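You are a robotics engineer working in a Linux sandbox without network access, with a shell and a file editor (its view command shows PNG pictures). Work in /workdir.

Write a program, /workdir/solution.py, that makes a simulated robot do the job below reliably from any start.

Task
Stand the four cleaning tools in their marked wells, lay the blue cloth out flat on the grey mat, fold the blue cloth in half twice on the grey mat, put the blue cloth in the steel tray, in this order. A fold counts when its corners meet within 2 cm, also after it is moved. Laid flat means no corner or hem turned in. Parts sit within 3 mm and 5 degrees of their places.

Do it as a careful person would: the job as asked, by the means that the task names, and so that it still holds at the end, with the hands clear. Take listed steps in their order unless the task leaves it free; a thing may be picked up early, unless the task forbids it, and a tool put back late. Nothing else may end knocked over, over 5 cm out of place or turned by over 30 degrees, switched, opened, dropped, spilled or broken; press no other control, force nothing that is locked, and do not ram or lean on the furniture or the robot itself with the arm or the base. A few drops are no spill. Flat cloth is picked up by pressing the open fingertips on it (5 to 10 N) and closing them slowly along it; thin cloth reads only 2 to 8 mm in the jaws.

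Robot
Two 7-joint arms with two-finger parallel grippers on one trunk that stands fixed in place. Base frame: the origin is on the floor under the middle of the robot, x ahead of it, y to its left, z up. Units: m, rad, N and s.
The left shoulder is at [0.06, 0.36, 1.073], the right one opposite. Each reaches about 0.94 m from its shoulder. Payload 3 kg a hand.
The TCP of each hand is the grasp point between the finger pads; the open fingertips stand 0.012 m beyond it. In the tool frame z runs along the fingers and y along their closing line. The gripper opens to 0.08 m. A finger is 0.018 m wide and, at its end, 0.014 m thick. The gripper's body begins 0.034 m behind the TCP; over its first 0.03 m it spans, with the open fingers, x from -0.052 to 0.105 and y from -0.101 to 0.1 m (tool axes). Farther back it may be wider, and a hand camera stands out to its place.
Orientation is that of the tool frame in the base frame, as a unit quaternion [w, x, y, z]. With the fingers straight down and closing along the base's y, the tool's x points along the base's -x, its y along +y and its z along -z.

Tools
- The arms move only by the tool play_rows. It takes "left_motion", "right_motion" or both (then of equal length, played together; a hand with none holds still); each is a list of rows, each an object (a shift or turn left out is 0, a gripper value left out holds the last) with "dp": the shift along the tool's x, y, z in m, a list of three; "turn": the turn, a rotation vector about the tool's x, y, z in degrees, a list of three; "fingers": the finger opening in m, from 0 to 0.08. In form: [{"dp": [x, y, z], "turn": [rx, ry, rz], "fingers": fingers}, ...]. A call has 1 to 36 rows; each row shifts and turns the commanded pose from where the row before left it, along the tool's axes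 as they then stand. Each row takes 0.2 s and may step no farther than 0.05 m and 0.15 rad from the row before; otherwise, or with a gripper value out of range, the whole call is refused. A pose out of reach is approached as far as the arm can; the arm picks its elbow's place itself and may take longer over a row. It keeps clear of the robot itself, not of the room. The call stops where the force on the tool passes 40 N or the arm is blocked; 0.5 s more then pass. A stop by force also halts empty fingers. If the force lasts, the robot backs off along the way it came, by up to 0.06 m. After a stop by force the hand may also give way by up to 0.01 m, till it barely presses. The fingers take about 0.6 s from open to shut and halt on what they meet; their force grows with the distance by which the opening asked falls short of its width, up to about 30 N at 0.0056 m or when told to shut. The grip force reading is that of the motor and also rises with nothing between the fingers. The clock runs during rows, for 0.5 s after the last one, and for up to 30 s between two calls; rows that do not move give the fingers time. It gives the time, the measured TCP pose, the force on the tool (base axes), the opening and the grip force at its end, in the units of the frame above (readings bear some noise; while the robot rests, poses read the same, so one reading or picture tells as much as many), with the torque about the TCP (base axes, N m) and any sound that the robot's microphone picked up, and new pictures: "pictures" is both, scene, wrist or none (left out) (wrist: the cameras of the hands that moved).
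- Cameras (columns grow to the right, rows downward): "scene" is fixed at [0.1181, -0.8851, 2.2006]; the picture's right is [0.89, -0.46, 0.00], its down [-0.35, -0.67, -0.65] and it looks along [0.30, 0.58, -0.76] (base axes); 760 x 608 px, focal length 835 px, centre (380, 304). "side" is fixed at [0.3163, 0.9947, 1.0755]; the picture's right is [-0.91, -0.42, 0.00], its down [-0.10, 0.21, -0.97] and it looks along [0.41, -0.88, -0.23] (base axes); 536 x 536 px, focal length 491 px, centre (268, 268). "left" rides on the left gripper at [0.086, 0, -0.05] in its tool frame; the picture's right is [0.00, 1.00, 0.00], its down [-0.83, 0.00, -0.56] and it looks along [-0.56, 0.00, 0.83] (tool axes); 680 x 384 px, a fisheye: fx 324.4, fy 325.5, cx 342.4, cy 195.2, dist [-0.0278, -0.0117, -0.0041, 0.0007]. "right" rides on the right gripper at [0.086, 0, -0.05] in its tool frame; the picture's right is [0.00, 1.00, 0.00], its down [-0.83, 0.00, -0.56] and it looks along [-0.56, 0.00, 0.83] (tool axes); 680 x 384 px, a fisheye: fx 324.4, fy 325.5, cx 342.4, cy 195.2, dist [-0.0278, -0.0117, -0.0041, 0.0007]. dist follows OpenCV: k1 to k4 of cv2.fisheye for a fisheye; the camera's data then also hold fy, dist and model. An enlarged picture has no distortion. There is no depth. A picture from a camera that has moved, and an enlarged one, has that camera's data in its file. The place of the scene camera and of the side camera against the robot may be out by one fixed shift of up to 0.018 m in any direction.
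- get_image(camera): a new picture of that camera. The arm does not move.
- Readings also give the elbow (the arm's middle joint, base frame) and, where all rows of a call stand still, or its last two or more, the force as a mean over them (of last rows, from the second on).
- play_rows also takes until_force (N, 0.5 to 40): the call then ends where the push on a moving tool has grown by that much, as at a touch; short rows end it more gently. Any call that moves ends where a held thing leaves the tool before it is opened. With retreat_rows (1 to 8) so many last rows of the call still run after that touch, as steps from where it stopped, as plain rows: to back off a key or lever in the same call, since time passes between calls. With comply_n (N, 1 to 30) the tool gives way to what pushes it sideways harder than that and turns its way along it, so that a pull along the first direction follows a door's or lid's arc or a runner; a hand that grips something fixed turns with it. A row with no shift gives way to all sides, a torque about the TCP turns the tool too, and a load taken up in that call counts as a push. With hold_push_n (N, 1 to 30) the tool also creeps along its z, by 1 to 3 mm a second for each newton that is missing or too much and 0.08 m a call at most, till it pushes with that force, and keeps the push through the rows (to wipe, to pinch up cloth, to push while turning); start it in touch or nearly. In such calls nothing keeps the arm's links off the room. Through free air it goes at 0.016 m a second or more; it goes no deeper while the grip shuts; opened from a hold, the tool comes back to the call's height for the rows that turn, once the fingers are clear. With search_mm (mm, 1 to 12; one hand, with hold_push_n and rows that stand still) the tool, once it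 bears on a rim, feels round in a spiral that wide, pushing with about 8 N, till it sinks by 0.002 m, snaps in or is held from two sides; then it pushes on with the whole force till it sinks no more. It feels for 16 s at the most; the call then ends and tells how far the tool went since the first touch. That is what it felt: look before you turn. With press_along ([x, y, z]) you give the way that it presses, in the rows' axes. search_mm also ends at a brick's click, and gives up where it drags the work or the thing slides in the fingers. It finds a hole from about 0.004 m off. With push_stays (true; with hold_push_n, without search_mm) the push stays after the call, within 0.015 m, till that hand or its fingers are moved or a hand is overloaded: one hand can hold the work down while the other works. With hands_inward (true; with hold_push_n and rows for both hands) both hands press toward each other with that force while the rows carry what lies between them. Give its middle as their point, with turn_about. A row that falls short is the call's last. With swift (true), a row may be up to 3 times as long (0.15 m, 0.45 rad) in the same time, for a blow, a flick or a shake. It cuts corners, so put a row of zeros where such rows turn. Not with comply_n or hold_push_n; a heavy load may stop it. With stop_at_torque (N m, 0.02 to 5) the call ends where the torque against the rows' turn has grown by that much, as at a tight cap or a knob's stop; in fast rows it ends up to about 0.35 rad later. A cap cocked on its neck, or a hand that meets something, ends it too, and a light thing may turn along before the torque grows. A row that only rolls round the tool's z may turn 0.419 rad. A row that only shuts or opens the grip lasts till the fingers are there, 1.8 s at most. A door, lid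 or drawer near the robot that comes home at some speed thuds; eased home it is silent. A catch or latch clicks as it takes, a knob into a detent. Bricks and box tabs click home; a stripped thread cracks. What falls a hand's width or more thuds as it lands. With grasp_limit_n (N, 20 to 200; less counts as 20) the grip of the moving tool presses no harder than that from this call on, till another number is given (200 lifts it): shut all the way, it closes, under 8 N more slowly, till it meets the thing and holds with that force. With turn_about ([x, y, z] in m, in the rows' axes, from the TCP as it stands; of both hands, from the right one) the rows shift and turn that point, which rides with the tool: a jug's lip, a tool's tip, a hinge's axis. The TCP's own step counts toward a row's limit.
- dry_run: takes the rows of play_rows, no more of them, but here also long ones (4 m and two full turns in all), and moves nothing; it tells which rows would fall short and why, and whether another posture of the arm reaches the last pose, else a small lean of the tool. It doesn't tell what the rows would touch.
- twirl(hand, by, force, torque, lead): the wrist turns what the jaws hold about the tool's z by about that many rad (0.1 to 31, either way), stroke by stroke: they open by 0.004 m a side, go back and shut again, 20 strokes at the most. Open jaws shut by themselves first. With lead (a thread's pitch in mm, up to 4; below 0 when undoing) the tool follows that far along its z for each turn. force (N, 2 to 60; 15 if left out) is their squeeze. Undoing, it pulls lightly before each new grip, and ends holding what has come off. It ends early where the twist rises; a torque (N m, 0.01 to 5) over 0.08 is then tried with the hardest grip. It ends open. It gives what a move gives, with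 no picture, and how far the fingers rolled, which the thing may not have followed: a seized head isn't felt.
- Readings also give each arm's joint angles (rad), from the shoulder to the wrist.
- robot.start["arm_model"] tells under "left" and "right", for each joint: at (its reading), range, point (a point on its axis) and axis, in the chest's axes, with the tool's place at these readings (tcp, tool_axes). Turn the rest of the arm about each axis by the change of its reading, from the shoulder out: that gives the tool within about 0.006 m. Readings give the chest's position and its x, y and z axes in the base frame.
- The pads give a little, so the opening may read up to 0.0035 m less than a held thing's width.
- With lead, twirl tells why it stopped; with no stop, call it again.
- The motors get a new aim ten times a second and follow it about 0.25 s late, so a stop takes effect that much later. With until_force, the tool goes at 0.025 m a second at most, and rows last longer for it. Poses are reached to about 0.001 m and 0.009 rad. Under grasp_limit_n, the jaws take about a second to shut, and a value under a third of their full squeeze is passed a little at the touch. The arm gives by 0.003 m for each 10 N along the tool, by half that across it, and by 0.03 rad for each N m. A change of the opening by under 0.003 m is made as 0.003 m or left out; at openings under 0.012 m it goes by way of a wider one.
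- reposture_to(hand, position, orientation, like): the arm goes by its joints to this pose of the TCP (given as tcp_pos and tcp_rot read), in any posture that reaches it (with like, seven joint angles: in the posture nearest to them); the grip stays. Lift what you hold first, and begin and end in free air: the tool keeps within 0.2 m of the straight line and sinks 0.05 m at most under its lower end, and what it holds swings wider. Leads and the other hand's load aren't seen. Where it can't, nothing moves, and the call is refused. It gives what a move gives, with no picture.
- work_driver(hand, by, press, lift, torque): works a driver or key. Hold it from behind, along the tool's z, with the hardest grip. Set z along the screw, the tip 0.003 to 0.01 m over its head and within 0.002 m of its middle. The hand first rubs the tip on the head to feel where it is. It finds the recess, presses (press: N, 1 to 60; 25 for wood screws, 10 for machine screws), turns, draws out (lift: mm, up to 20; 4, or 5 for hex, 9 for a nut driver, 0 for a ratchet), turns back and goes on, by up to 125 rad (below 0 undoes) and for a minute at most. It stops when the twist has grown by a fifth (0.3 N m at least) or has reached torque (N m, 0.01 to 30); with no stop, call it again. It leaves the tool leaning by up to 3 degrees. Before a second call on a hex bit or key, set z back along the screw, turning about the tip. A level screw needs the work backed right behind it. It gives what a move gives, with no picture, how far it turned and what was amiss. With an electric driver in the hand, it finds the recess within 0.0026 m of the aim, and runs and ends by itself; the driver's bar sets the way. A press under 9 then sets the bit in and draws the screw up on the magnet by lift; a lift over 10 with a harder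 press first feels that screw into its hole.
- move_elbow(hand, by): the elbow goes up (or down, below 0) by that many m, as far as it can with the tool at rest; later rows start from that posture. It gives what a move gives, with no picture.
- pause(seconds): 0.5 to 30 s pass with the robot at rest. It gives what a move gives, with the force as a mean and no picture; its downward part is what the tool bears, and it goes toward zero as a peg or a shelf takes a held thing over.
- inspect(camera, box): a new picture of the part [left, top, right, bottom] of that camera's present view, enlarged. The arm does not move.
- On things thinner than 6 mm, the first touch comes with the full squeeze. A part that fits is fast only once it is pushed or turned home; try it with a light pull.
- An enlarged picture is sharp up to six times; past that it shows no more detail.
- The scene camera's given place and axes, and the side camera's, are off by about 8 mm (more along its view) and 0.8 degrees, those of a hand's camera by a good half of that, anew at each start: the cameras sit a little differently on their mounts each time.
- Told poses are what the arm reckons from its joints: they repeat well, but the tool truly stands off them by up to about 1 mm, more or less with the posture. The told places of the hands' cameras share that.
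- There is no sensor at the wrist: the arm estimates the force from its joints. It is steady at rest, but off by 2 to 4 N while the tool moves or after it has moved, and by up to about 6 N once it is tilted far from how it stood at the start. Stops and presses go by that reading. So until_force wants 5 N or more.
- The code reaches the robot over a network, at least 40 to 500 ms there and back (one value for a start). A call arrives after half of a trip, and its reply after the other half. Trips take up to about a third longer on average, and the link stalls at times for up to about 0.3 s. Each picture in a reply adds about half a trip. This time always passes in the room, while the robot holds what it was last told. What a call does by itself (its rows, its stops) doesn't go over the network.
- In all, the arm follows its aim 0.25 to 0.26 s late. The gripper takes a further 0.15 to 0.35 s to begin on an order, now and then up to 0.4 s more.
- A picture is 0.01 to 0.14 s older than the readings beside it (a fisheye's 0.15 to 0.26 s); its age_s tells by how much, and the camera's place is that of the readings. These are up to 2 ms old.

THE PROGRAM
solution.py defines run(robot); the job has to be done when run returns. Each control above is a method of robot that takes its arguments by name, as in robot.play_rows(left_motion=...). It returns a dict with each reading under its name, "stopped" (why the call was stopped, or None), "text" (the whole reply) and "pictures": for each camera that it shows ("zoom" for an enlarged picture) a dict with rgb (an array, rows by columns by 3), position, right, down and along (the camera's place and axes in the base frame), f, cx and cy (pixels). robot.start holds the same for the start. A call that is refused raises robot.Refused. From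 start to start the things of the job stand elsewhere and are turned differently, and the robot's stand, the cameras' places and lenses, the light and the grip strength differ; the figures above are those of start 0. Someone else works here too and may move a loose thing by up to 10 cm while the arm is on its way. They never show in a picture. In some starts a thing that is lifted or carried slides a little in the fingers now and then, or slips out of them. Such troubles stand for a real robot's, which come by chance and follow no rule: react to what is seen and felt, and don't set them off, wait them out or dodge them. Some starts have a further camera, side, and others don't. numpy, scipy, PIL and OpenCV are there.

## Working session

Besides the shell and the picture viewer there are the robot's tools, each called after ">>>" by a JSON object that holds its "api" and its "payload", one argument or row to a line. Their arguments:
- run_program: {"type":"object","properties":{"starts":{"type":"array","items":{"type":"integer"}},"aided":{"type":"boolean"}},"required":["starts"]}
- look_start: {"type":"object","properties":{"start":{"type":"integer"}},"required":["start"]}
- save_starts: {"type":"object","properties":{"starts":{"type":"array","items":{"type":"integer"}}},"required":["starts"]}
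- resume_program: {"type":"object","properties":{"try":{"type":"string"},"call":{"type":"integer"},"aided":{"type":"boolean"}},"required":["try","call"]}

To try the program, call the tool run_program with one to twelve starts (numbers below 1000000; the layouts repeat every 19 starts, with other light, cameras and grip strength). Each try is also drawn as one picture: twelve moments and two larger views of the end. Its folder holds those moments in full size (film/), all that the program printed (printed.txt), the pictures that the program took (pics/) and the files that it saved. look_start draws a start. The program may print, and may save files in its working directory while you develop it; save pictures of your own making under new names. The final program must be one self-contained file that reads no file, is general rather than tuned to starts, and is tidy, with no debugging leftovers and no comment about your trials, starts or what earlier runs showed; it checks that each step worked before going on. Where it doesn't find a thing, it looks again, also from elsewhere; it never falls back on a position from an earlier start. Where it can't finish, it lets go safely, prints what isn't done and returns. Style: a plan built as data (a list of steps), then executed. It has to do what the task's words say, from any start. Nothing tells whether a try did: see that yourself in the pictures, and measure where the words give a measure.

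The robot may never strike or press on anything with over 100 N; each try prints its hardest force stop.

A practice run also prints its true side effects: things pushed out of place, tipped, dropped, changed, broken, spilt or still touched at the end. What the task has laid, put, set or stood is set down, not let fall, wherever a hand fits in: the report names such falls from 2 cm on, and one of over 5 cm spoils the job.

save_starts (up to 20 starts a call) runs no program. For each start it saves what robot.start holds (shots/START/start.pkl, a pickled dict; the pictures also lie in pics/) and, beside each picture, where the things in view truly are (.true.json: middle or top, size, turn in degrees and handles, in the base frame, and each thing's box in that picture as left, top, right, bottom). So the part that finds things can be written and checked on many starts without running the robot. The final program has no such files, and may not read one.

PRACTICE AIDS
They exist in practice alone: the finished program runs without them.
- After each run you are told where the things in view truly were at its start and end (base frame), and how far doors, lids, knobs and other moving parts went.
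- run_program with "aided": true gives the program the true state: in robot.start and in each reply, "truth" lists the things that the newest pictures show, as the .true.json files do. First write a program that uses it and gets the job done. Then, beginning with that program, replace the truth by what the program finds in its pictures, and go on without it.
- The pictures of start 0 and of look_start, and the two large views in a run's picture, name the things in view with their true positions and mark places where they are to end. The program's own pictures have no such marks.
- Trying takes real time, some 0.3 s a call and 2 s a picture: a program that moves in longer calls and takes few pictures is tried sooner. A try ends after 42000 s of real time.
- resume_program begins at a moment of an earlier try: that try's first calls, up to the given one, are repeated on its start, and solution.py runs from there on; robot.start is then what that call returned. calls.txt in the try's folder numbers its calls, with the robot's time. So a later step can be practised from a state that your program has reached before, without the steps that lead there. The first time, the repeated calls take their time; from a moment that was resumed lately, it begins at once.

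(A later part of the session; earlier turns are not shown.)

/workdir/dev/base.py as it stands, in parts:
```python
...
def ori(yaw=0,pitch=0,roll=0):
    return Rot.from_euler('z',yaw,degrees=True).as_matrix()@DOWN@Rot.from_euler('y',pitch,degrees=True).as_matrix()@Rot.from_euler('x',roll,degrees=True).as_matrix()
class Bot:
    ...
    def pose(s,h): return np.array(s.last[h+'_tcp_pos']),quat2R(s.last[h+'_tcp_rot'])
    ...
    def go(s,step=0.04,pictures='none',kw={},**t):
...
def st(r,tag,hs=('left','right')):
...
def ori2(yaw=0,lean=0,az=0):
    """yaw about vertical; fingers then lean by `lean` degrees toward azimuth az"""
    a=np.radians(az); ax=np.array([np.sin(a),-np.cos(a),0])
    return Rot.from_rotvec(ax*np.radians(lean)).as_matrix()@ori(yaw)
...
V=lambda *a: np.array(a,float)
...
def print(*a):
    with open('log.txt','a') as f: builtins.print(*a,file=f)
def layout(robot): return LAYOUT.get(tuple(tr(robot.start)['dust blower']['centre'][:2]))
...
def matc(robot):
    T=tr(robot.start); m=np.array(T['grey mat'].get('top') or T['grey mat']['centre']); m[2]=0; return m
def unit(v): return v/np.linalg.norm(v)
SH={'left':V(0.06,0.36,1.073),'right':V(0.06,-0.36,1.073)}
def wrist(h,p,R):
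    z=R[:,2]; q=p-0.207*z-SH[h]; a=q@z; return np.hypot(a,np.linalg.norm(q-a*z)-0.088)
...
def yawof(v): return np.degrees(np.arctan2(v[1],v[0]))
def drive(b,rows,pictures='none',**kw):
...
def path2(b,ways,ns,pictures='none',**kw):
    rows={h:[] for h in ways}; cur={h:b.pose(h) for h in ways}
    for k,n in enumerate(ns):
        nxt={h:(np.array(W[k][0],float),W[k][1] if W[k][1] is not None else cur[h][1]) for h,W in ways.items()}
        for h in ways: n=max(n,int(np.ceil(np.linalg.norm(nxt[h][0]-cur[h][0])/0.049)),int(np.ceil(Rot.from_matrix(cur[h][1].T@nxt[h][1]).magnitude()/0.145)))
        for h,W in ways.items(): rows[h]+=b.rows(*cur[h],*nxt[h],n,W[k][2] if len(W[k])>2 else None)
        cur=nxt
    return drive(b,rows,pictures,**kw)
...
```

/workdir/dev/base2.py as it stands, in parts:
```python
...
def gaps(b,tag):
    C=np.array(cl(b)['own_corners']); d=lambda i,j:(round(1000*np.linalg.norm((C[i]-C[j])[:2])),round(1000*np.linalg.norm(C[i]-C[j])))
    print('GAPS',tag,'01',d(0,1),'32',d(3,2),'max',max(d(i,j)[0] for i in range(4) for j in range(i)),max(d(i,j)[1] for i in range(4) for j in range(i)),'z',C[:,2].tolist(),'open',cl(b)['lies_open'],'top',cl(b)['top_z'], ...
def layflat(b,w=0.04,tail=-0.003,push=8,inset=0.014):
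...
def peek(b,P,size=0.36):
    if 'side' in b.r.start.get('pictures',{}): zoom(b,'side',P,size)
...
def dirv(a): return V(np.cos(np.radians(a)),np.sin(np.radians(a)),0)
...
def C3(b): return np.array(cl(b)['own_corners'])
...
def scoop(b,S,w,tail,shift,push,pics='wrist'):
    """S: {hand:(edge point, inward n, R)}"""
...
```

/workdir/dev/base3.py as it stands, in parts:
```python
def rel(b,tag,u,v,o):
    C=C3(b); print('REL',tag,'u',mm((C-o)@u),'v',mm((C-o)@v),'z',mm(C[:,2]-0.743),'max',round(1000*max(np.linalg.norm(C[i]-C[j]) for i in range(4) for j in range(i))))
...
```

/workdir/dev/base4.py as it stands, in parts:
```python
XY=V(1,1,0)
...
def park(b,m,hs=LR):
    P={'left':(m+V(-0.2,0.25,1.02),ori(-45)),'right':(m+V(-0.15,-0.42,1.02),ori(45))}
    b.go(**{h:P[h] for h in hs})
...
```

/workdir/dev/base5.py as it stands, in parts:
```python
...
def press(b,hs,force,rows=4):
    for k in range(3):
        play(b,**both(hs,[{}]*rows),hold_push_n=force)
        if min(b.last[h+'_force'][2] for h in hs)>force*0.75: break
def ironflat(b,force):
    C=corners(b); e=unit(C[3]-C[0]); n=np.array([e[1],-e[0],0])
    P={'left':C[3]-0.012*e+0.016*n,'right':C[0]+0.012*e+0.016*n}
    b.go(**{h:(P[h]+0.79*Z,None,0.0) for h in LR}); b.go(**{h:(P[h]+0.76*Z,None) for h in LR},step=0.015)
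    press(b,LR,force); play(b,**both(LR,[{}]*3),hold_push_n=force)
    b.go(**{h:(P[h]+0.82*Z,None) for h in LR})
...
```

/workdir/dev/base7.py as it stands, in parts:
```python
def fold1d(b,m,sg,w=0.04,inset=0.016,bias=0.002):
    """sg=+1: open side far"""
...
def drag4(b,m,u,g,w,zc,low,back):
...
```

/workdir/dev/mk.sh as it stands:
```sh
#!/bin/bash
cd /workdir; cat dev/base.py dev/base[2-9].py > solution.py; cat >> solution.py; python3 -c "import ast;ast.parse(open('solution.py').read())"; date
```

View /tmp/a.png

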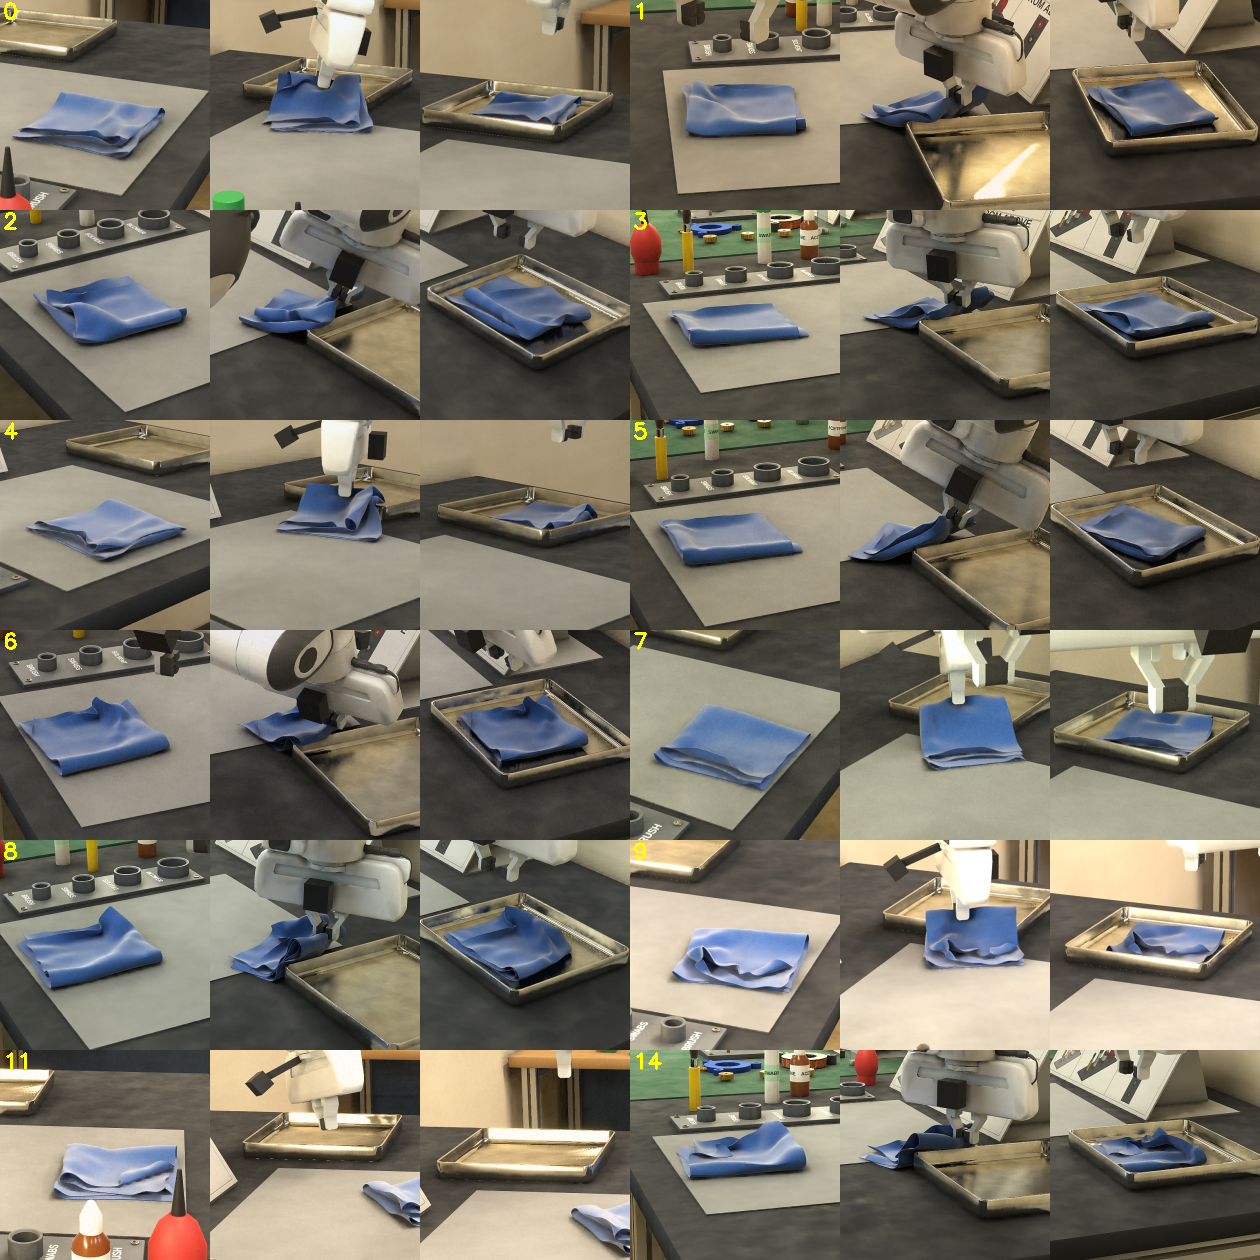

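View /workdir/runs/020_start1/film.png

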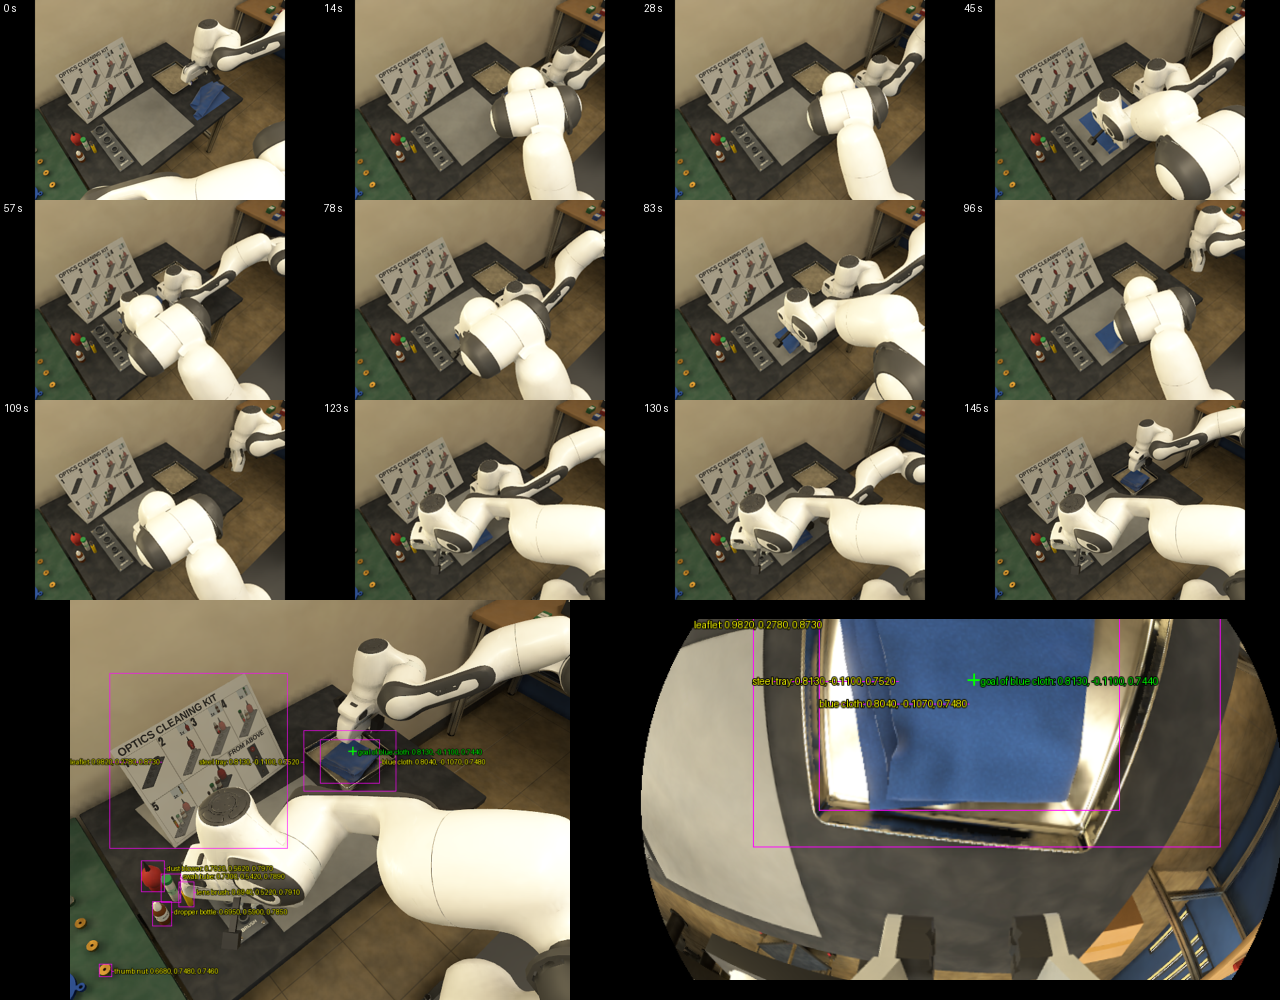

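```bash
cd /workdir; for s in 0 1 2 3 4 5; do ls runs/020_start$s/pics/*_left.png | tail -n 2 | head -n 1; ls runs/020_start$s/pics/*_right.png | tail -n 2 | head -n 1;  ls runs/020_start$s/pics/*zoom.png | tail -n 3 | head -n 1; done > /tmp/l.txt; python3 - <<'EOF'
import cv2,numpy as np
fs=open('/tmp/l.txt').read().split()
rows=[]
for k in range(0,len(fs),3):
    a=cv2.imread(fs[k])[:,100:580]; b=cv2.imread(fs[k+1])[:,100:580]; z=cv2.imread(fs[k+2]); z=cv2.resize(z,(520,520),interpolation=cv2.INTER_AREA)[90:474]
    rows.append(np.hstack([a,b,z]))
cv2.imwrite('/tmp/a.png',np.vstack([rows[i] for i in (0,1,2,5)]))
EOF
```

```text
(no output)
```

View /tmp/a.png

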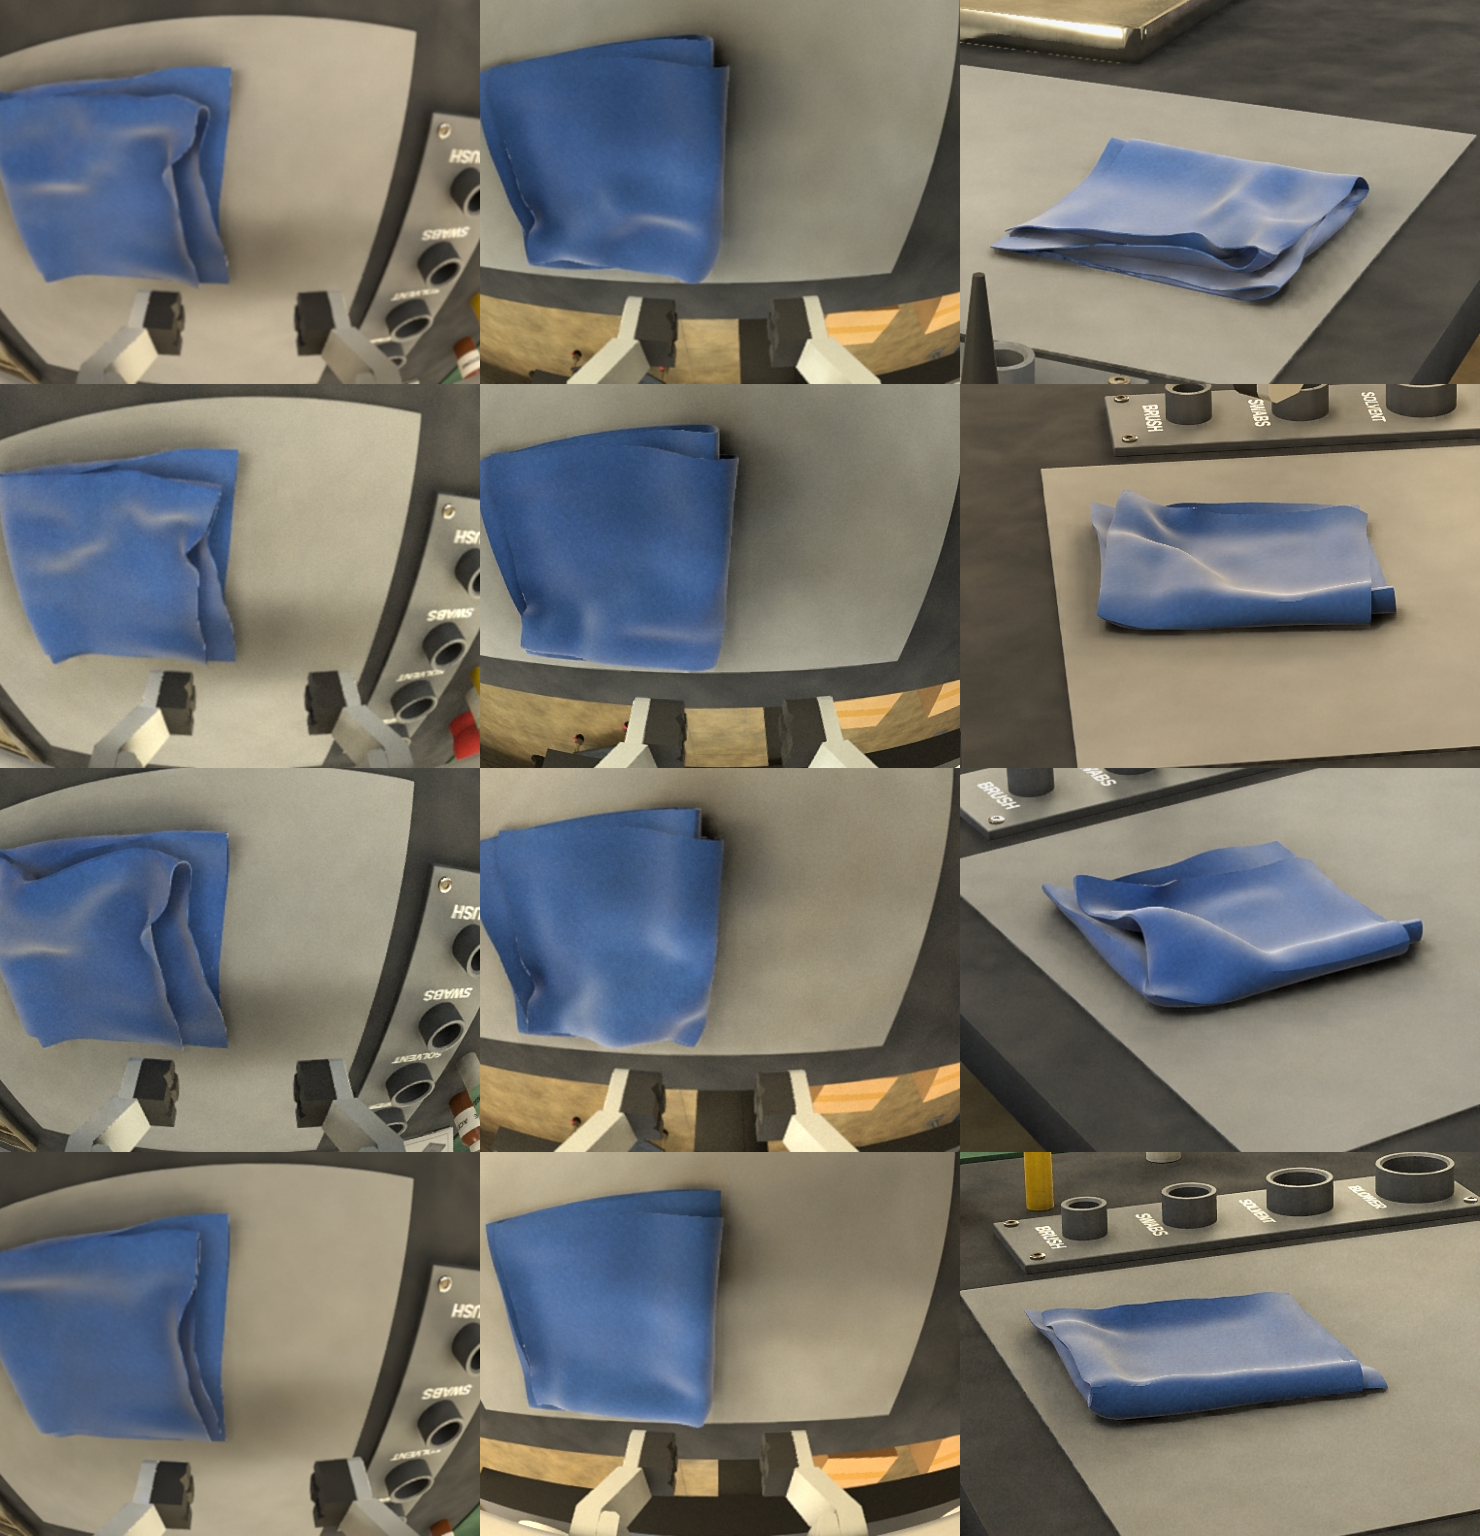

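```bash
cd /workdir; for r in 008 009 010 011 012 013 014 015 016 017 018 019; do d=$(ls -d runs/${r}_start* 2>/dev/null| head -n 1); [ -z "$d" ] && continue; echo "#### $r: $(awk '/^def run\(robot\)/{f=1} f' $d/solution.py | grep -v '^    def\|^        ' | tail -n 12 | grep -oE '\b(fold1[a-z]?|fold2c?|endover2?|hairpin|flip[23]?|drag[K234]?|carry|totray)\(' | tr '\n' ' ')"; for d in runs/${r}_start*; do echo -n "s${d##*start} $(grep -h '^var' $d/log.txt | head -n1 | cut -c5-50 | tr -d ' ') F1 $(grep -h '^GAPS FOLD1' $d/log.txt | head -n1| sed -E 's/.*01 \([0-9]+, ([0-9]+)\) 32 \([0-9]+, ([0-9]+)\).*/\1,\2/') F2 $(grep -hE '^(REL|GAPS) (FOLD2|free)' $d/log.txt | tail -n1 | sed -E 's/.*max ([0-9]+).*/\1/') T $(grep -hE '^(REL|GAPS) TRAY' $d/log.txt | tail -n1| sed -E 's/.*max ([0-9]+).*/\1/') | "; done; echo; done 2>/dev/null
```

```text
#### 008: 
s3  F1  F2  T  | 
#### 009: 
s0 0.04free0 F1 10,20 F2 178 T  | s1 0.04push1 F1 5,1 F2 266 T  | s3 0.04iron1 F1 5,1 F2  T  | s4 0.034free1 F1 7,2 F2 95 T  | s5 0.04push0 F1 5,1 F2 41 T  | s7 0.034iron0 F1 18,38 F2 190 T  | 
#### 010: 
s0 (0.04,0.016,1,0.04,0.069,'free') F1 11,2 F2 74 T 66 | s1 (0.04,0.016,-1,0.04,0.069,'free') F1 234,55 F2 194 T 124 | s10 (0.046,0.02,-1,0.04,0.08,'push') F1 2,4 F2 126 T 177 | s11 (0.04,0.028,1,0.05,0.055,'free') F1 48,38 F2 82 T 48 | s2 (0.04,0.02,1,0.05,0.069,'push') F1 6,2 F2 53 T 45 | s3 (0.04,0.02,-1,0.05,0.069,'free') F1 6,5 F2 51 T 38 | s4 (0.04,0.012,1,0.04,0.055,'push') F1 7,2 F2 236 T 135 | s5 (0.04,0.012,-1,0.04,0.055,'free') F1 7,8 F2 163 T 166 | s6 (0.036,0.016,1,0.036,0.069,'free') F1 9,3 F2 45 T 32 | s7 (0.04,0.016,1,0.04,0.069,'push') F1 4,2 F2 141 T 150 | s8 (0.036,0.02,-1,0.044,0.069,'push') F1 6,5 F2 65 T 64 | s9 (0.046,0.016,1,0.06,0.069,'free') F1 2,52 F2 50 T 27 | 
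#### 011: 
s0  F1  F2  T  | s1  F1  F2  T  | s3  F1  F2  T  | s9  F1  F2  T  | 
#### 012: fold1( fold2( totray( 
s0 (38,'straight',(13,5),0.04,0.016,0.026, F1 6,16 F2 147 T 116 | s1 (38,'pivot',(13,5),0.046,0.016,0.026,'p F1 6,7 F2 45 T 114 | s10 (40,'straight',(13,5),0.052,0.02,0.026, F1 5,7 F2 144 T 201 | s12 (45,'straight',(8,4),0.046,0.012,0.022, F1 5,5 F2 72 T 79 | s2 (30,'straight',(18,10),0.04,0.018,0.028, F1 4,15 F2 159 T 138 | s3 (30,'pivot',(18,10),0.046,0.018,0.028,' F1 6,5 F2 108 T 82 | s4 (40,'straight',(13,5),0.046,0.016,0.022, F1  F2  T  | s5 (45,'pivot',(8,4),0.04,0.016,0.022,'fre F1 2,6 F2 213 T 192 | s6 (34,'straight',(16,6),0.04,0.016,0.026, F1 4,6 F2 48 T 199 | s7 (45,'straight',(8,4),0.052,0.016,0.022, F1 3,27 F2 28 T 80 | s8 (40,'straight',(13,3),0.036,0.014,0.026, F1 3,6 F2 133 T 147 | s9 (38,'pivot',(13,5),0.04,0.012,0.026,'pu F1 5,5 F2 57 T 189 | 
#### 013: fold1( 
s0 ((0.016,0.04,-0.005,0.5,8,0),(0.04,0.04 F1 7,7 F2  T  | s1 ((0.016,0.04,-0.005,0,8,0),(0.04,0.04, F1 4,6 F2  T  | s10 ((0.04,0.05,-0.005,0,8,0),(0.016,0.05, F1 4,7 F2  T  | s13 ((0.04,0.04,-0.005,0.5,16,2.5),(0.016,0 F1 5,7 F2  T  | s16 ((0.03,0.026,-0.004,0.5,8,3),(0.03,0.03 F1 57,74 F2  T  | s2 ((0.016,0.03,-0.005,0.5,8,2.5),(0.04,0. F1 4,14 F2  T  | s3 ((0.016,0.04,-0.005,0.5,8,2.5),(0.04,0. F1 4,18 F2  T  | s5 ((0.016,0.04,-0.005,0,16,0),(0.04,0.04, F1 2,6 F2  T  | s6 ((0.016,0.05,-0.005,0.5,8,2),(0.04,0.05 F1 4,7 F2  T  | s7 ((0.04,0.04,-0.005,0.5,8,2.5),(0.016,0. F1 5,12 F2  T  | s8 ((0.04,0.03,-0.005,0.5,8,2.5),(0.016,0. F1 5,5 F2  T  | s9 ((0.04,0.04,-0.005,0.5,5,4),(0.016,0.04 F1 5,15 F2  T  | 
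#### 014: fold1( fold2c( carry( 
s0 (0.05,8,0.016,0.004,'drag',0) F1 33,28 F2 281 T  | s1 (0.06,8,0.016,0.004,'hang',0) F1 5,6 F2 47 T 58 | s11 (0.06,8,0.016,0.003,'drag',1) F1 5,18 F2 50 T  | s12 (0.06,8,0.008,0.004,'drag',0) F1 4,27 F2 25 T  | s14 (0.06,4,0.016,0.004,'hang',1) F1 4,6 F2 74 T 96 | s15 (0.06,8,0.028,0.004,'hang',0) F1 4,6 F2 48 T 106 | s2 (0.06,16,0.016,0.004,'drag',0) F1 4,4 F2 82 T  | s3 (0.05,4,0.016,0.004,'hang',0) F1 51,8 F2 276 T  | s5 (0.07,8,0.016,0.004,'drag',1) F1 2,7 F2 45 T  | s7 (0.05,16,0.016,0.004,'drag',1) F1 6,5 F2 21 T  | s8 (0.06,25,0.016,0.004,'hang',1) F1 1,7 F2 55 T 109 | s9 (0.055,12,0.016,0.012,'drag',0) F1 15,13 F2 41 T  | 
#### 015: 
s0 ('A',0.003) F1 19,23 F2  T  | s11 ('E',0.032,0.035,0.014,'free',0.005) F1 5,16 F2 35 T  | s12 ('B',0.05) F1 1,5 F2 67 T 67 | s14 ('B',0.04) F1 1,6 F2 90 T 102 | s18 ('B',0.05) F1 1,19 F2 274 T 274 | s2 ('A',0.005) F1 158,169 F2  T  | s3 ('A',0.004) F1 252,71 F2  T  | s4 ('A',0.007) F1 162,176 F2  T  | s5 ('B',0.04) F1 2,7 F2 258 T 258 | s7 ('E',0.04,0.016,0.016,'push',0) F1 5,13 F2 29 T  | s8 ('E',0.04,0.035,0.014,'push',0) F1 2,4 F2 23 T  | s9 ('E',0.04,0.016,0.016,'push',0.006) F1 6,6 F2 21 T  | 
#### 016: fold1( hairpin( drag( 
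s1 (0.035,'push',0.04,0.81) F1 5,7 F2 26 T 26 | s11 (0.025,'push',0,0.8) F1 6,16 F2 18 T 30 | s12 (0.025,'push',0,0) F1 4,3 F2 23 T 45 | s14 (0.035,'free',-0.052,0.8) F1 6,7 F2 43 T 42 | s15 (0.025,'free',-0.052,0.8) F1 11,31 F2 38 T 39 | s16 (0.035,'free',0.04,0.81) F1 4,4 F2 24 T 62 | s17 (0.025,'push',-0.052,0.82) F1 5,7 F2 18 T 20 | s18 (0.035,'push',-0.052,0.82) F1 5,7 F2 89 T 233 | s5 (0.025,'free',0,0.83) F1 3,6 F2 12 T 16 | s7 (0.035,'free',0,0.8) F1 2,31 F2 37 T 30 | s8 (0.035,'push',0,0.83) F1 7,26 F2 60 T 60 | s9 (0.035,'free',0,0) F1 5,6 F2 33 T 33 | 
#### 017: fold1s( flip( 
s0 (1,0.069,0.04,8,0.069) F1 3,5 F2 11 T 202 | s1 (1,0.069,0.04,25,0.03) F1 10,12 F2 98 T 212 | s10 (-1,0.05,0.03,8,0.069) F1 6,7 F2 25 T 27 | s11 (-1,0.069,0.05,25,0.069) F1 1,15 F2 16 T 38 | s2 (1,0.05,0.04,8,0.03) F1 3,7 F2 18 T 213 | s3 (1,0.069,0.03,25,0.069) F1 4,5 F2 139 T 204 | s4 (1,0.05,0.03,8,0.05) F1 2,5 F2 200 T 205 | s5 (1,0.069,0.04,25,0.02) F1 2,6 F2 10 T 14 | s6 (-1,0.069,0.04,8,0.069) F1 2,33 F2 68 T 64 | s7 (-1,0.069,0.04,25,0.069) F1 3,13 F2 35 T 32 | s8 (-1,0.05,0.04,8,0.069) F1 3,4 F2 24 T 29 | s9 (-1,0.069,0.03,25,0.069) F1 5,12 F2 130 T 128 | 
#### 018: fold1m( endover2( dragK( 
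s0 (1,-30,0.016,0.05,0.015,0) F1 6,8 F2 69 T 67 | s1 (0,-30,0.016,0.06,0.02,0) F1 4,12 F2 21 T 53 | s11 (1,-30,0.016,0.045,0.02,0) F1 4,11 F2 20 T 203 | s14 (0,-30,0.025,0.06,0.025,0) F1 3,6 F2 142 T 210 | s2 (1,-35,0.025,0.06,0.015,0) F1 5,5 F2 63 T 69 | s3 (0,-35,0.025,0.05,0.025,0) F1 6,9 F2 63 T 202 | s4 (1,-30,0.016,0.06,0.025,0) F1 5,5 F2 23 T 15 | s5 (0,-30,0.016,0.05,0.015,0) F1 4,13 F2 270 T 219 | s6 (1,-30,0.025,0.05,0.02,0) F1 1,4 F2 16 T 193 | s7 (0,-25,0.016,0.06,0.015,0) F1 3,7 F2 18 T 39 | s8 (1,-25,0.016,0.05,0.025,0) F1 1,5 F2 21 T 25 | s9 (1,-35,0.025,0.07,0.02,0) F1 1,7 F2 129 T 135 | 
#### 019: fold1m( flip2( drag3( 
s0 (0.05,0.05,2,0.028,0,0) F1 2,5 F2 18 T 24 | s1 (0.06,0.05,2,0.036,0,0) F1 2,4 F2 16 T 51 | s11 (0.06,0.05,2,0.022,0,0) F1 2,9 F2 16 T 23 | s14 (0.07,0.05,1,0.022,0,0) F1 2,7 F2 24 T 45 | s2 (0.07,0.05,1.5,0.028,0.04,0) F1 2,4 F2 33 T 32 | s3 (0.08,0.05,1.5,0.036,0.04,0) F1 6,5 F2 99 T 99 | s4 (0.05,0,2,0.036,0,0) F1 3,5 F2 18 T 19 | s5 (0.06,0,2,0.028,0,0) F1 2,6 F2 20 T 23 | s6 (0.07,0,1.5,0.036,0,-1) F1 3,5 F2 73 T 70 | s7 (0.08,0,1.5,0.028,0,-1) F1 5,5 F2 85 T 85 | s8 (0.05,0.05,1,0.028,0.04,0) F1 3,4 F2 15 T 42 | s9 (0.06,0.05,1,0.036,0.04,0) F1 4,5 F2 25 T 67 | 
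```

```bash
cd /workdir; for s in 1 3 5; do grep -E 'press:|close:|scoop:|scoop3:|laid1|FLAT' runs/020_start$s/log.txt | cut -c1-190; echo; done; sed -n 1,200p runs/020_start1/calls.txt | cut -c1-150 | sed -n 40,62p
```

```text
[58s t=18.1] press: l p[0.5153, -0.0142, 0.752] F[-0.2, 0.1, 7.5] o0.0398 g0.0 r p[0.5112, -0.245, 0.7535] F[0.1, 1.6, 8.5] o0.0396 g0.1
[121s t=28.2] close: l p[0.515, -0.0144, 0.7522] F[0.5, 0.1, 8.0] o0.0023 g6.2 r p[0.5109, -0.2446, 0.7535] F[-0.5, 2.2, 8.2] o0.0053 g5.0
[226s t=45.1] FLAT: l p[0.512, 0.3103, 0.9022] F[0.6, -0.4, -0.5] o0.0398 g0.0 r p[0.513, 0.0803, 0.902] F[3.5, 1.6, 0.0] o0.04 g0.1
[306s t=60.3] press: l p[0.6426, 0.3165, 0.7543] F[-2.0, 0.3, 8.5] o0.0403 g0.5 r p[0.6426, 0.0734, 0.7559] F[-1.4, 1.1, 7.1] o0.0403 g0.1
[421s t=70.2] close: l p[0.6431, 0.3164, 0.7543] F[-1.2, -0.1, 8.0] o0.0025 g2.3 r p[0.6432, 0.0739, 0.7559] F[0.9, 2.0, 8.6] o0.0023 g8.1
[518s t=78.2] laid1: l p[0.5198, 0.3071, 0.7594] F[0.1, -1.8, 2.1] o0.0021 g20.1 r p[0.5181, 0.0631, 0.7595] F[3.9, 2.0, 0.4] o0.0023 g7.8
[644s t=96.5] scoop: l p[0.5695, 0.0887, 0.7545] F[0.4, -1.8, 6.6] o0.0067 g4.3
[871s t=133.0] scoop3: r p[0.5775, 0.193, 0.7567] F[2.6, -3.0, 11.0] o0.0083 g18.6

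[57s t=18.3] press: l p[0.5723, -0.0444, 0.7532] F[1.2, 0.6, 8.3] o0.0399 g0.0 r p[0.5353, -0.2749, 0.7534] F[-1.0, 0.0, 7.6] o0.0399 g0.1
[93s t=23.1] close: l p[0.5734, -0.0448, 0.7532] F[-0.4, -1.1, 7.2] o0.0017 g40.1 r p[0.5364, -0.275, 0.7532] F[-1.4, 0.2, 8.5] o0.0092 g40.1
[189s t=38.8] FLAT: l p[0.5625, 0.2614, 0.9034] F[1.4, -1.1, -0.6] o0.0403 g0.1 r p[0.5607, 0.0276, 0.9027] F[2.1, -1.2, -1.0] o0.0403 g0.0
[229s t=50.1] press: l p[0.6948, 0.2554, 0.7554] F[-0.4, -0.1, 7.6] o0.0403 g0.0 r p[0.668, 0.0134, 0.7552] F[-0.7, -1.5, 9.4] o0.0403 g0.1
[313s t=58.5] close: l p[0.6953, 0.2554, 0.7554] F[0.7, -0.7, 9.2] o0.002 g20.0 r p[0.6682, 0.0136, 0.7552] F[1.6, -1.3, 7.9] o0.002 g16.8
[419s t=66.4] laid1: l p[0.5686, 0.2575, 0.7589] F[1.1, -0.6, -0.2] o0.002 g20.2 r p[0.5692, 0.0124, 0.7593] F[-0.3, -0.8, 0.9] o0.002 g16.8
[544s t=85.4] scoop: l p[0.6201, 0.0333, 0.7554] F[0.9, -2.3, 9.2] o0.0046 g8.7
[778s t=119.0] scoop3: r p[0.6235, 0.1439, 0.7567] F[0.8, -3.8, 9.5] o0.004 g14.5

[62s t=18.1] press: l p[0.3771, -0.0786, 0.7531] F[-0.7, -0.7, 7.8] o0.0399 g0.0 r p[0.3807, -0.3127, 0.7537] F[-0.2, -0.7, 7.6] o0.0396 g0.1
[139s t=29.4] close: l p[0.377, -0.0786, 0.7532] F[0.2, 1.2, 8.1] o0.0023 g5.4 r p[0.3805, -0.3129, 0.7541] F[0.7, 1.4, 1.5] o0.0023 g5.2
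[240s t=47.0] FLAT: l p[0.413, 0.2123, 0.9024] F[0.8, -0.2, 0.7] o0.0399 g0.1 r p[0.4128, -0.0227, 0.9043] F[0.0, -0.9, 0.8] o0.0403 g0.1
[290s t=60.6] press: l p[0.5435, 0.2174, 0.7552] F[-0.7, -0.6, 7.3] o0.0403 g1.1 r p[0.5402, -0.0253, 0.7561] F[-0.5, -0.6, 8.8] o0.0399 g0.1
[416s t=70.2] close: l p[0.5435, 0.2177, 0.7552] F[-0.1, 0.3, 7.8] o0.0023 g6.8 r p[0.5406, -0.0253, 0.7561] F[0.5, 0.3, 6.9] o0.0023 g6.8
[491s t=78.2] laid1: l p[0.4178, 0.2086, 0.7589] F[0.4, 0.6, 0.9] o0.0023 g6.6 r p[0.4186, -0.0371, 0.7598] F[0.7, -0.2, 1.7] o0.0023 g6.7
[613s t=98.6] scoop: l p[0.4692, -0.0113, 0.7552] F[-0.2, -2.3, 9.0] o0.005 g4.2
[849s t=134.4] scoop3: r p[0.4743, 0.101, 0.7565] F[1.7, -2.6, 9.8] o0.0026 g20.9

40 102.8 s play_rows
41 105.4 s play_rows
42 106.9 s play_rows
43 109.0 s play_rows
44 110.4 s play_rows
45 111.9 s play_rows
46 113.4 s play_rows
47 114.7 s play_rows
48 116.0 s play_rows
49 117.2 s play_rows
50 119.8 s play_rows
51 120.0 s inspect
52 122.8 s play_rows
53 125.9 s play_rows
54 127.2 s play_rows
55 128.5 s play_rows
56 130.0 s play_rows
57 133.0 s play_rows
58 136.3 s play_rows
59 138.4 s play_rows
60 138.6 s inspect
61 141.2 s play_rows
62 142.4 s play_rows
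```

```bash
cd /workdir; cat > dev/base8.py <<'EOF'
def dabs(b,P,R,zc,depth=0.003,up=0.018):
    hs=list(P); ways={h:[] for h in hs}; ns=[]
    b.go(**{h:(P[h][0]+0.80*Z,R[h],0.0) for h in hs})
    for k in range(len(P[hs[0]])):
        for h in hs:
            p=P[h][k]; ways[h]+=[(p+(zc[h]+up)*Z,R[h]),(p+(zc[h]-depth)*Z,R[h]),(p+(zc[h]-depth)*Z,R[h]),(p+(zc[h]+up)*Z,R[h])]
        ns+=[2,3,2,2]
    path2(b,ways,ns); b.go(**{h:(b.pose(h)[0]+0.06*Z,None) for h in hs})
def iron1(b):
    C=C3(b)*XY; A=C[[0,1]].mean(0); B=C[[2,3]].mean(0); v=unit(B-A); u=V(v[1],-v[0],0); c=(A+B)/2-0.131*u
    ts=np.arange(5)*0.0276
    dabs(b,{'right':[c+(t-0.128)*v for t in ts],'left':[c+(t+0.0176)*v for t in ts]},{'right':ori(yawof(u)+90),'left':ori(yawof(u)-90)},{'right':0.7565,'left':0.7555})
    gaps(b,'IRON1')
def flip4(b,m,sgn,w,s,drop,dither=0,h='left',off=0.069,over=0.0,roll=0):
    """sgn +1: the left end is taken"""
    G,B=([2,3],[0,1]) if sgn>0 else ([0,1],[2,3])
    C=C3(b)*XY; g=unit(C[G].mean(0)-C[B].mean(0)); u=-sgn*np.array([-g[1],g[0],0]); o=C[B].mean(0)
    K=C[G].mean(0); K=K+(max(C[G]@g)-K@g)*g; P=K-off*u; y=yawof(u)
    R0=ori(y); Rs=ori2(y,np.degrees(drop/(w+0.014)),yawof(-g))
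    park(b,m,['right']); b.go(**{h:(P+0.9*Z,Rs,w)})
    st(scoop(b,{h:(P,-g,Rs)},w,-0.005,0.5,8,pics='none'),'scoop',[h]); rel(b,'closed',u,g,o)
    e=w-0.005; p=b.pose(h)[0]*XY; r=0.138-e
    arc=lambda a:(s-r*(1-np.cos(np.radians(a))),0.762+0.85*r*np.sin(np.radians(a)))
    zt=0.762+0.85*r
    pts=[arc(a) for a in (15,30,50,70,90)] if s<0.005 else [(-0.003,0.785),((s-0.04)/2,(0.785+zt)/2+0.01),(s-0.04,zt),((s-0.04+s-r)/2,zt+0.003),arc(90)]
    st(path2(b,{h:[(p+a*g+z*Z,R0) for a,z in pts]},[2]*5),'top',[h]); rel(b,'top',u,g,o)
    o=C3(b)[B].mean(0)*XY
    q=o-off*u+(e-over)*g
    A=lambda a:q+r*(1+np.cos(np.radians(a)))*g+(0.762+0.85*r*np.sin(np.radians(a)))*Z
    if dither:
        W=[(A(110),R0),(A(130),R0),(A(145),R0)]+[(A(145)+(q+0.772*Z-A(145))*min(1,k/6)+dither*(-1)**k*u*(k<9),R0) for k in range(1,10)]; ns=[2,1,1]+[2]*9
    else: W=[(A(a),R0) for a in (110,130,150)]+[(q+0.772*Z,None)]; ns=[2,1,1,4]
    st(path2(b,{h:W},ns),'down',[h]); rel(b,'down',u,g,o)
    drive(b,{h:[{'fingers':0.04}]})
    path2(b,{h:[(q+0.776*Z,None),(q+0.774*Z-(e+0.015)*g,None),(q+0.83*Z-(e+0.015)*g,None)]},[1,6,3],'wrist'); rel(b,'FOLD2',u,g,o)
    return o,u,g
def iron2(b,o,u,g,h='left'):
    dabs(b,{h:[o+0.127*g-t*u for t in (0.012,0.04,0.069,0.098,0.126)]},{h:ori(yawof(u))},{h:0.756},up=0.022); rel(b,'IRON2',u,g,o)
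def slide(b,h,P,R,d,force=4):
    b.go(**{h:(P+0.82*Z,R,0.06)}); b.go(**{h:(P+0.762*Z,R)},step=0.02); press(b,[h],force)
    n=int(np.linalg.norm(d)/0.008)+1
    drive(b,{h:[{'dp':(R.T@d/n).tolist()}]*n},hold_push_n=force); b.go(**{h:(b.pose(h)[0]+0.05*Z,None)},step=0.02)
def edgeK(b,m,u,g,w,inset,hang,shift,drop,zc):
    h='right'; T=m+V(0.145,-0.325,0); o=C3(b).mean(0)*XY; ye=m[1]-0.175
    b.go(right=(o+0.069*(g-u)+0.88*Z,ori(90)))
    slide(b,h,o+0.069*(g-u),ori(90),(ye-hang-C3(b)[:,1].min())*Y); o=C3(b).mean(0)*XY; rel(b,'slid',u,g,o); Q=o+0.069*(g-u)
    P=V(o[0]-inset,ye-max(hang,0),0); Rs=ori2(180,np.degrees(drop/(w+0.014)),90); b.go(right=(P+0.84*Z,Rs,w),pictures='wrist')
    st(scoop(b,{h:(P,Y,Rs)},w,-0.003,shift,8),'scoop3',[h]); rel(b,'closed3',u,g,o)
    p0=b.pose(h)[0]*XY; Q=Q+(p0[1]-(ye+w))*Y; a0=yawof(p0-Q); r=np.linalg.norm(p0-Q)
    a1=next((a for a in range(-50,-100,-5) if np.linalg.norm((T+r*dirv(a)-SH[h])[:2])<0.835),-95)
    P1=T+(r+0.01)*dirv(a1); W=[]
    c1=p0+0.1*dirv(-25); c2=P1-0.15*dirv(a1); c=Q.copy(); N=24
    for k in np.linspace(0,1,N+1)[1:]:
        q=(1-k)**3*p0+3*k*(1-k)**2*c1+3*k*k*(1-k)*c2+k**3*P1; c=q-r*unit(q-c); a=yawof(q-c)
        q=q+(0.768+(zc-0.768)*min(1,k/0.15,(1-k)/0.16))*Z; y=180+a-a0; az=yawof(q-SH[h])
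        l=next((l for l in range(0,44,2) if wrist(h,q,ori2(y,l,az))<0.708),44); W.append((q,ori2(y,l,az)))
    st(path2(b,{h:W[:14]},[1]*14),'mid',[h]); rel(b,'mid',X,Y,T); peek(b,W[13][0]-0.04*Z+0.04*Y,0.3)
    st(path2(b,{h:W[14:]},[1]*10),'in',[h]); rel(b,'in',X,Y,T)
    drive(b,{h:[{'fingers':0.03}]}); path2(b,{h:[(b.pose(h)[0]+0.05*Z,None),(T+V(-0.05,0,0.88),None)]},[3,5],'wrist'); rel(b,'TRAY',X,Y,T); peek(b,T+0.75*Z,0.3)
EOF
dev/mk.sh <<'EOF'
@guard
def run(robot):
    b=Bot(robot); L=layout(robot); m=matc(robot)
    # side, iron1, w, dither, iron2 | edge grip
    var={0:(-1,1,.045,0,1),1:(-1,1,.05,0,0),2:(-1,1,.045,.006,1),3:(-1,0,.045,.006,1),4:(-1,1,.05,.006,1),5:(-1,0,.045,0,1),
         6:(1,1,.045,0,0,(.04,.03,.002,-.5,.002,.80)),7:(1,0,.045,0,0,(.04,.03,.006,0,.002,.80)),8:(1,1,.05,.006,0,(.03,.02,.002,-.5,.002,.80)),
         9:(1,0,.05,0,0,(.05,.045,.002,-.5,.001,.80)),14:(1,0,.045,.006,0,(.03,.045,.010,0,.002,.80)),11:(1,1,.04,0,0,(.04,.069,.002,-.5,.002,.80))}[L]; print('var',var)
    if not layflat(b): return
    ironflat(b,15)
    if not fold1d(b,m,1): return
    if var[1]: iron1(b)
    o,u,g=flip4(b,m,var[0],var[2],0.0 if var[0]>0 else 0.04,0.0015,var[3])
    if var[4]: iron2(b,o,u,g)
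    park(b,m,['left']); peek(b,o+0.069*(g-u)+0.76*Z,0.25)
    if var[0]<0: drag4(b,m,u,g,0.03,0.80,1,0)
    else: edgeK(b,m,u,g,*var[5])
EOF
```

```text
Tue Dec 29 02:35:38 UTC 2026
```

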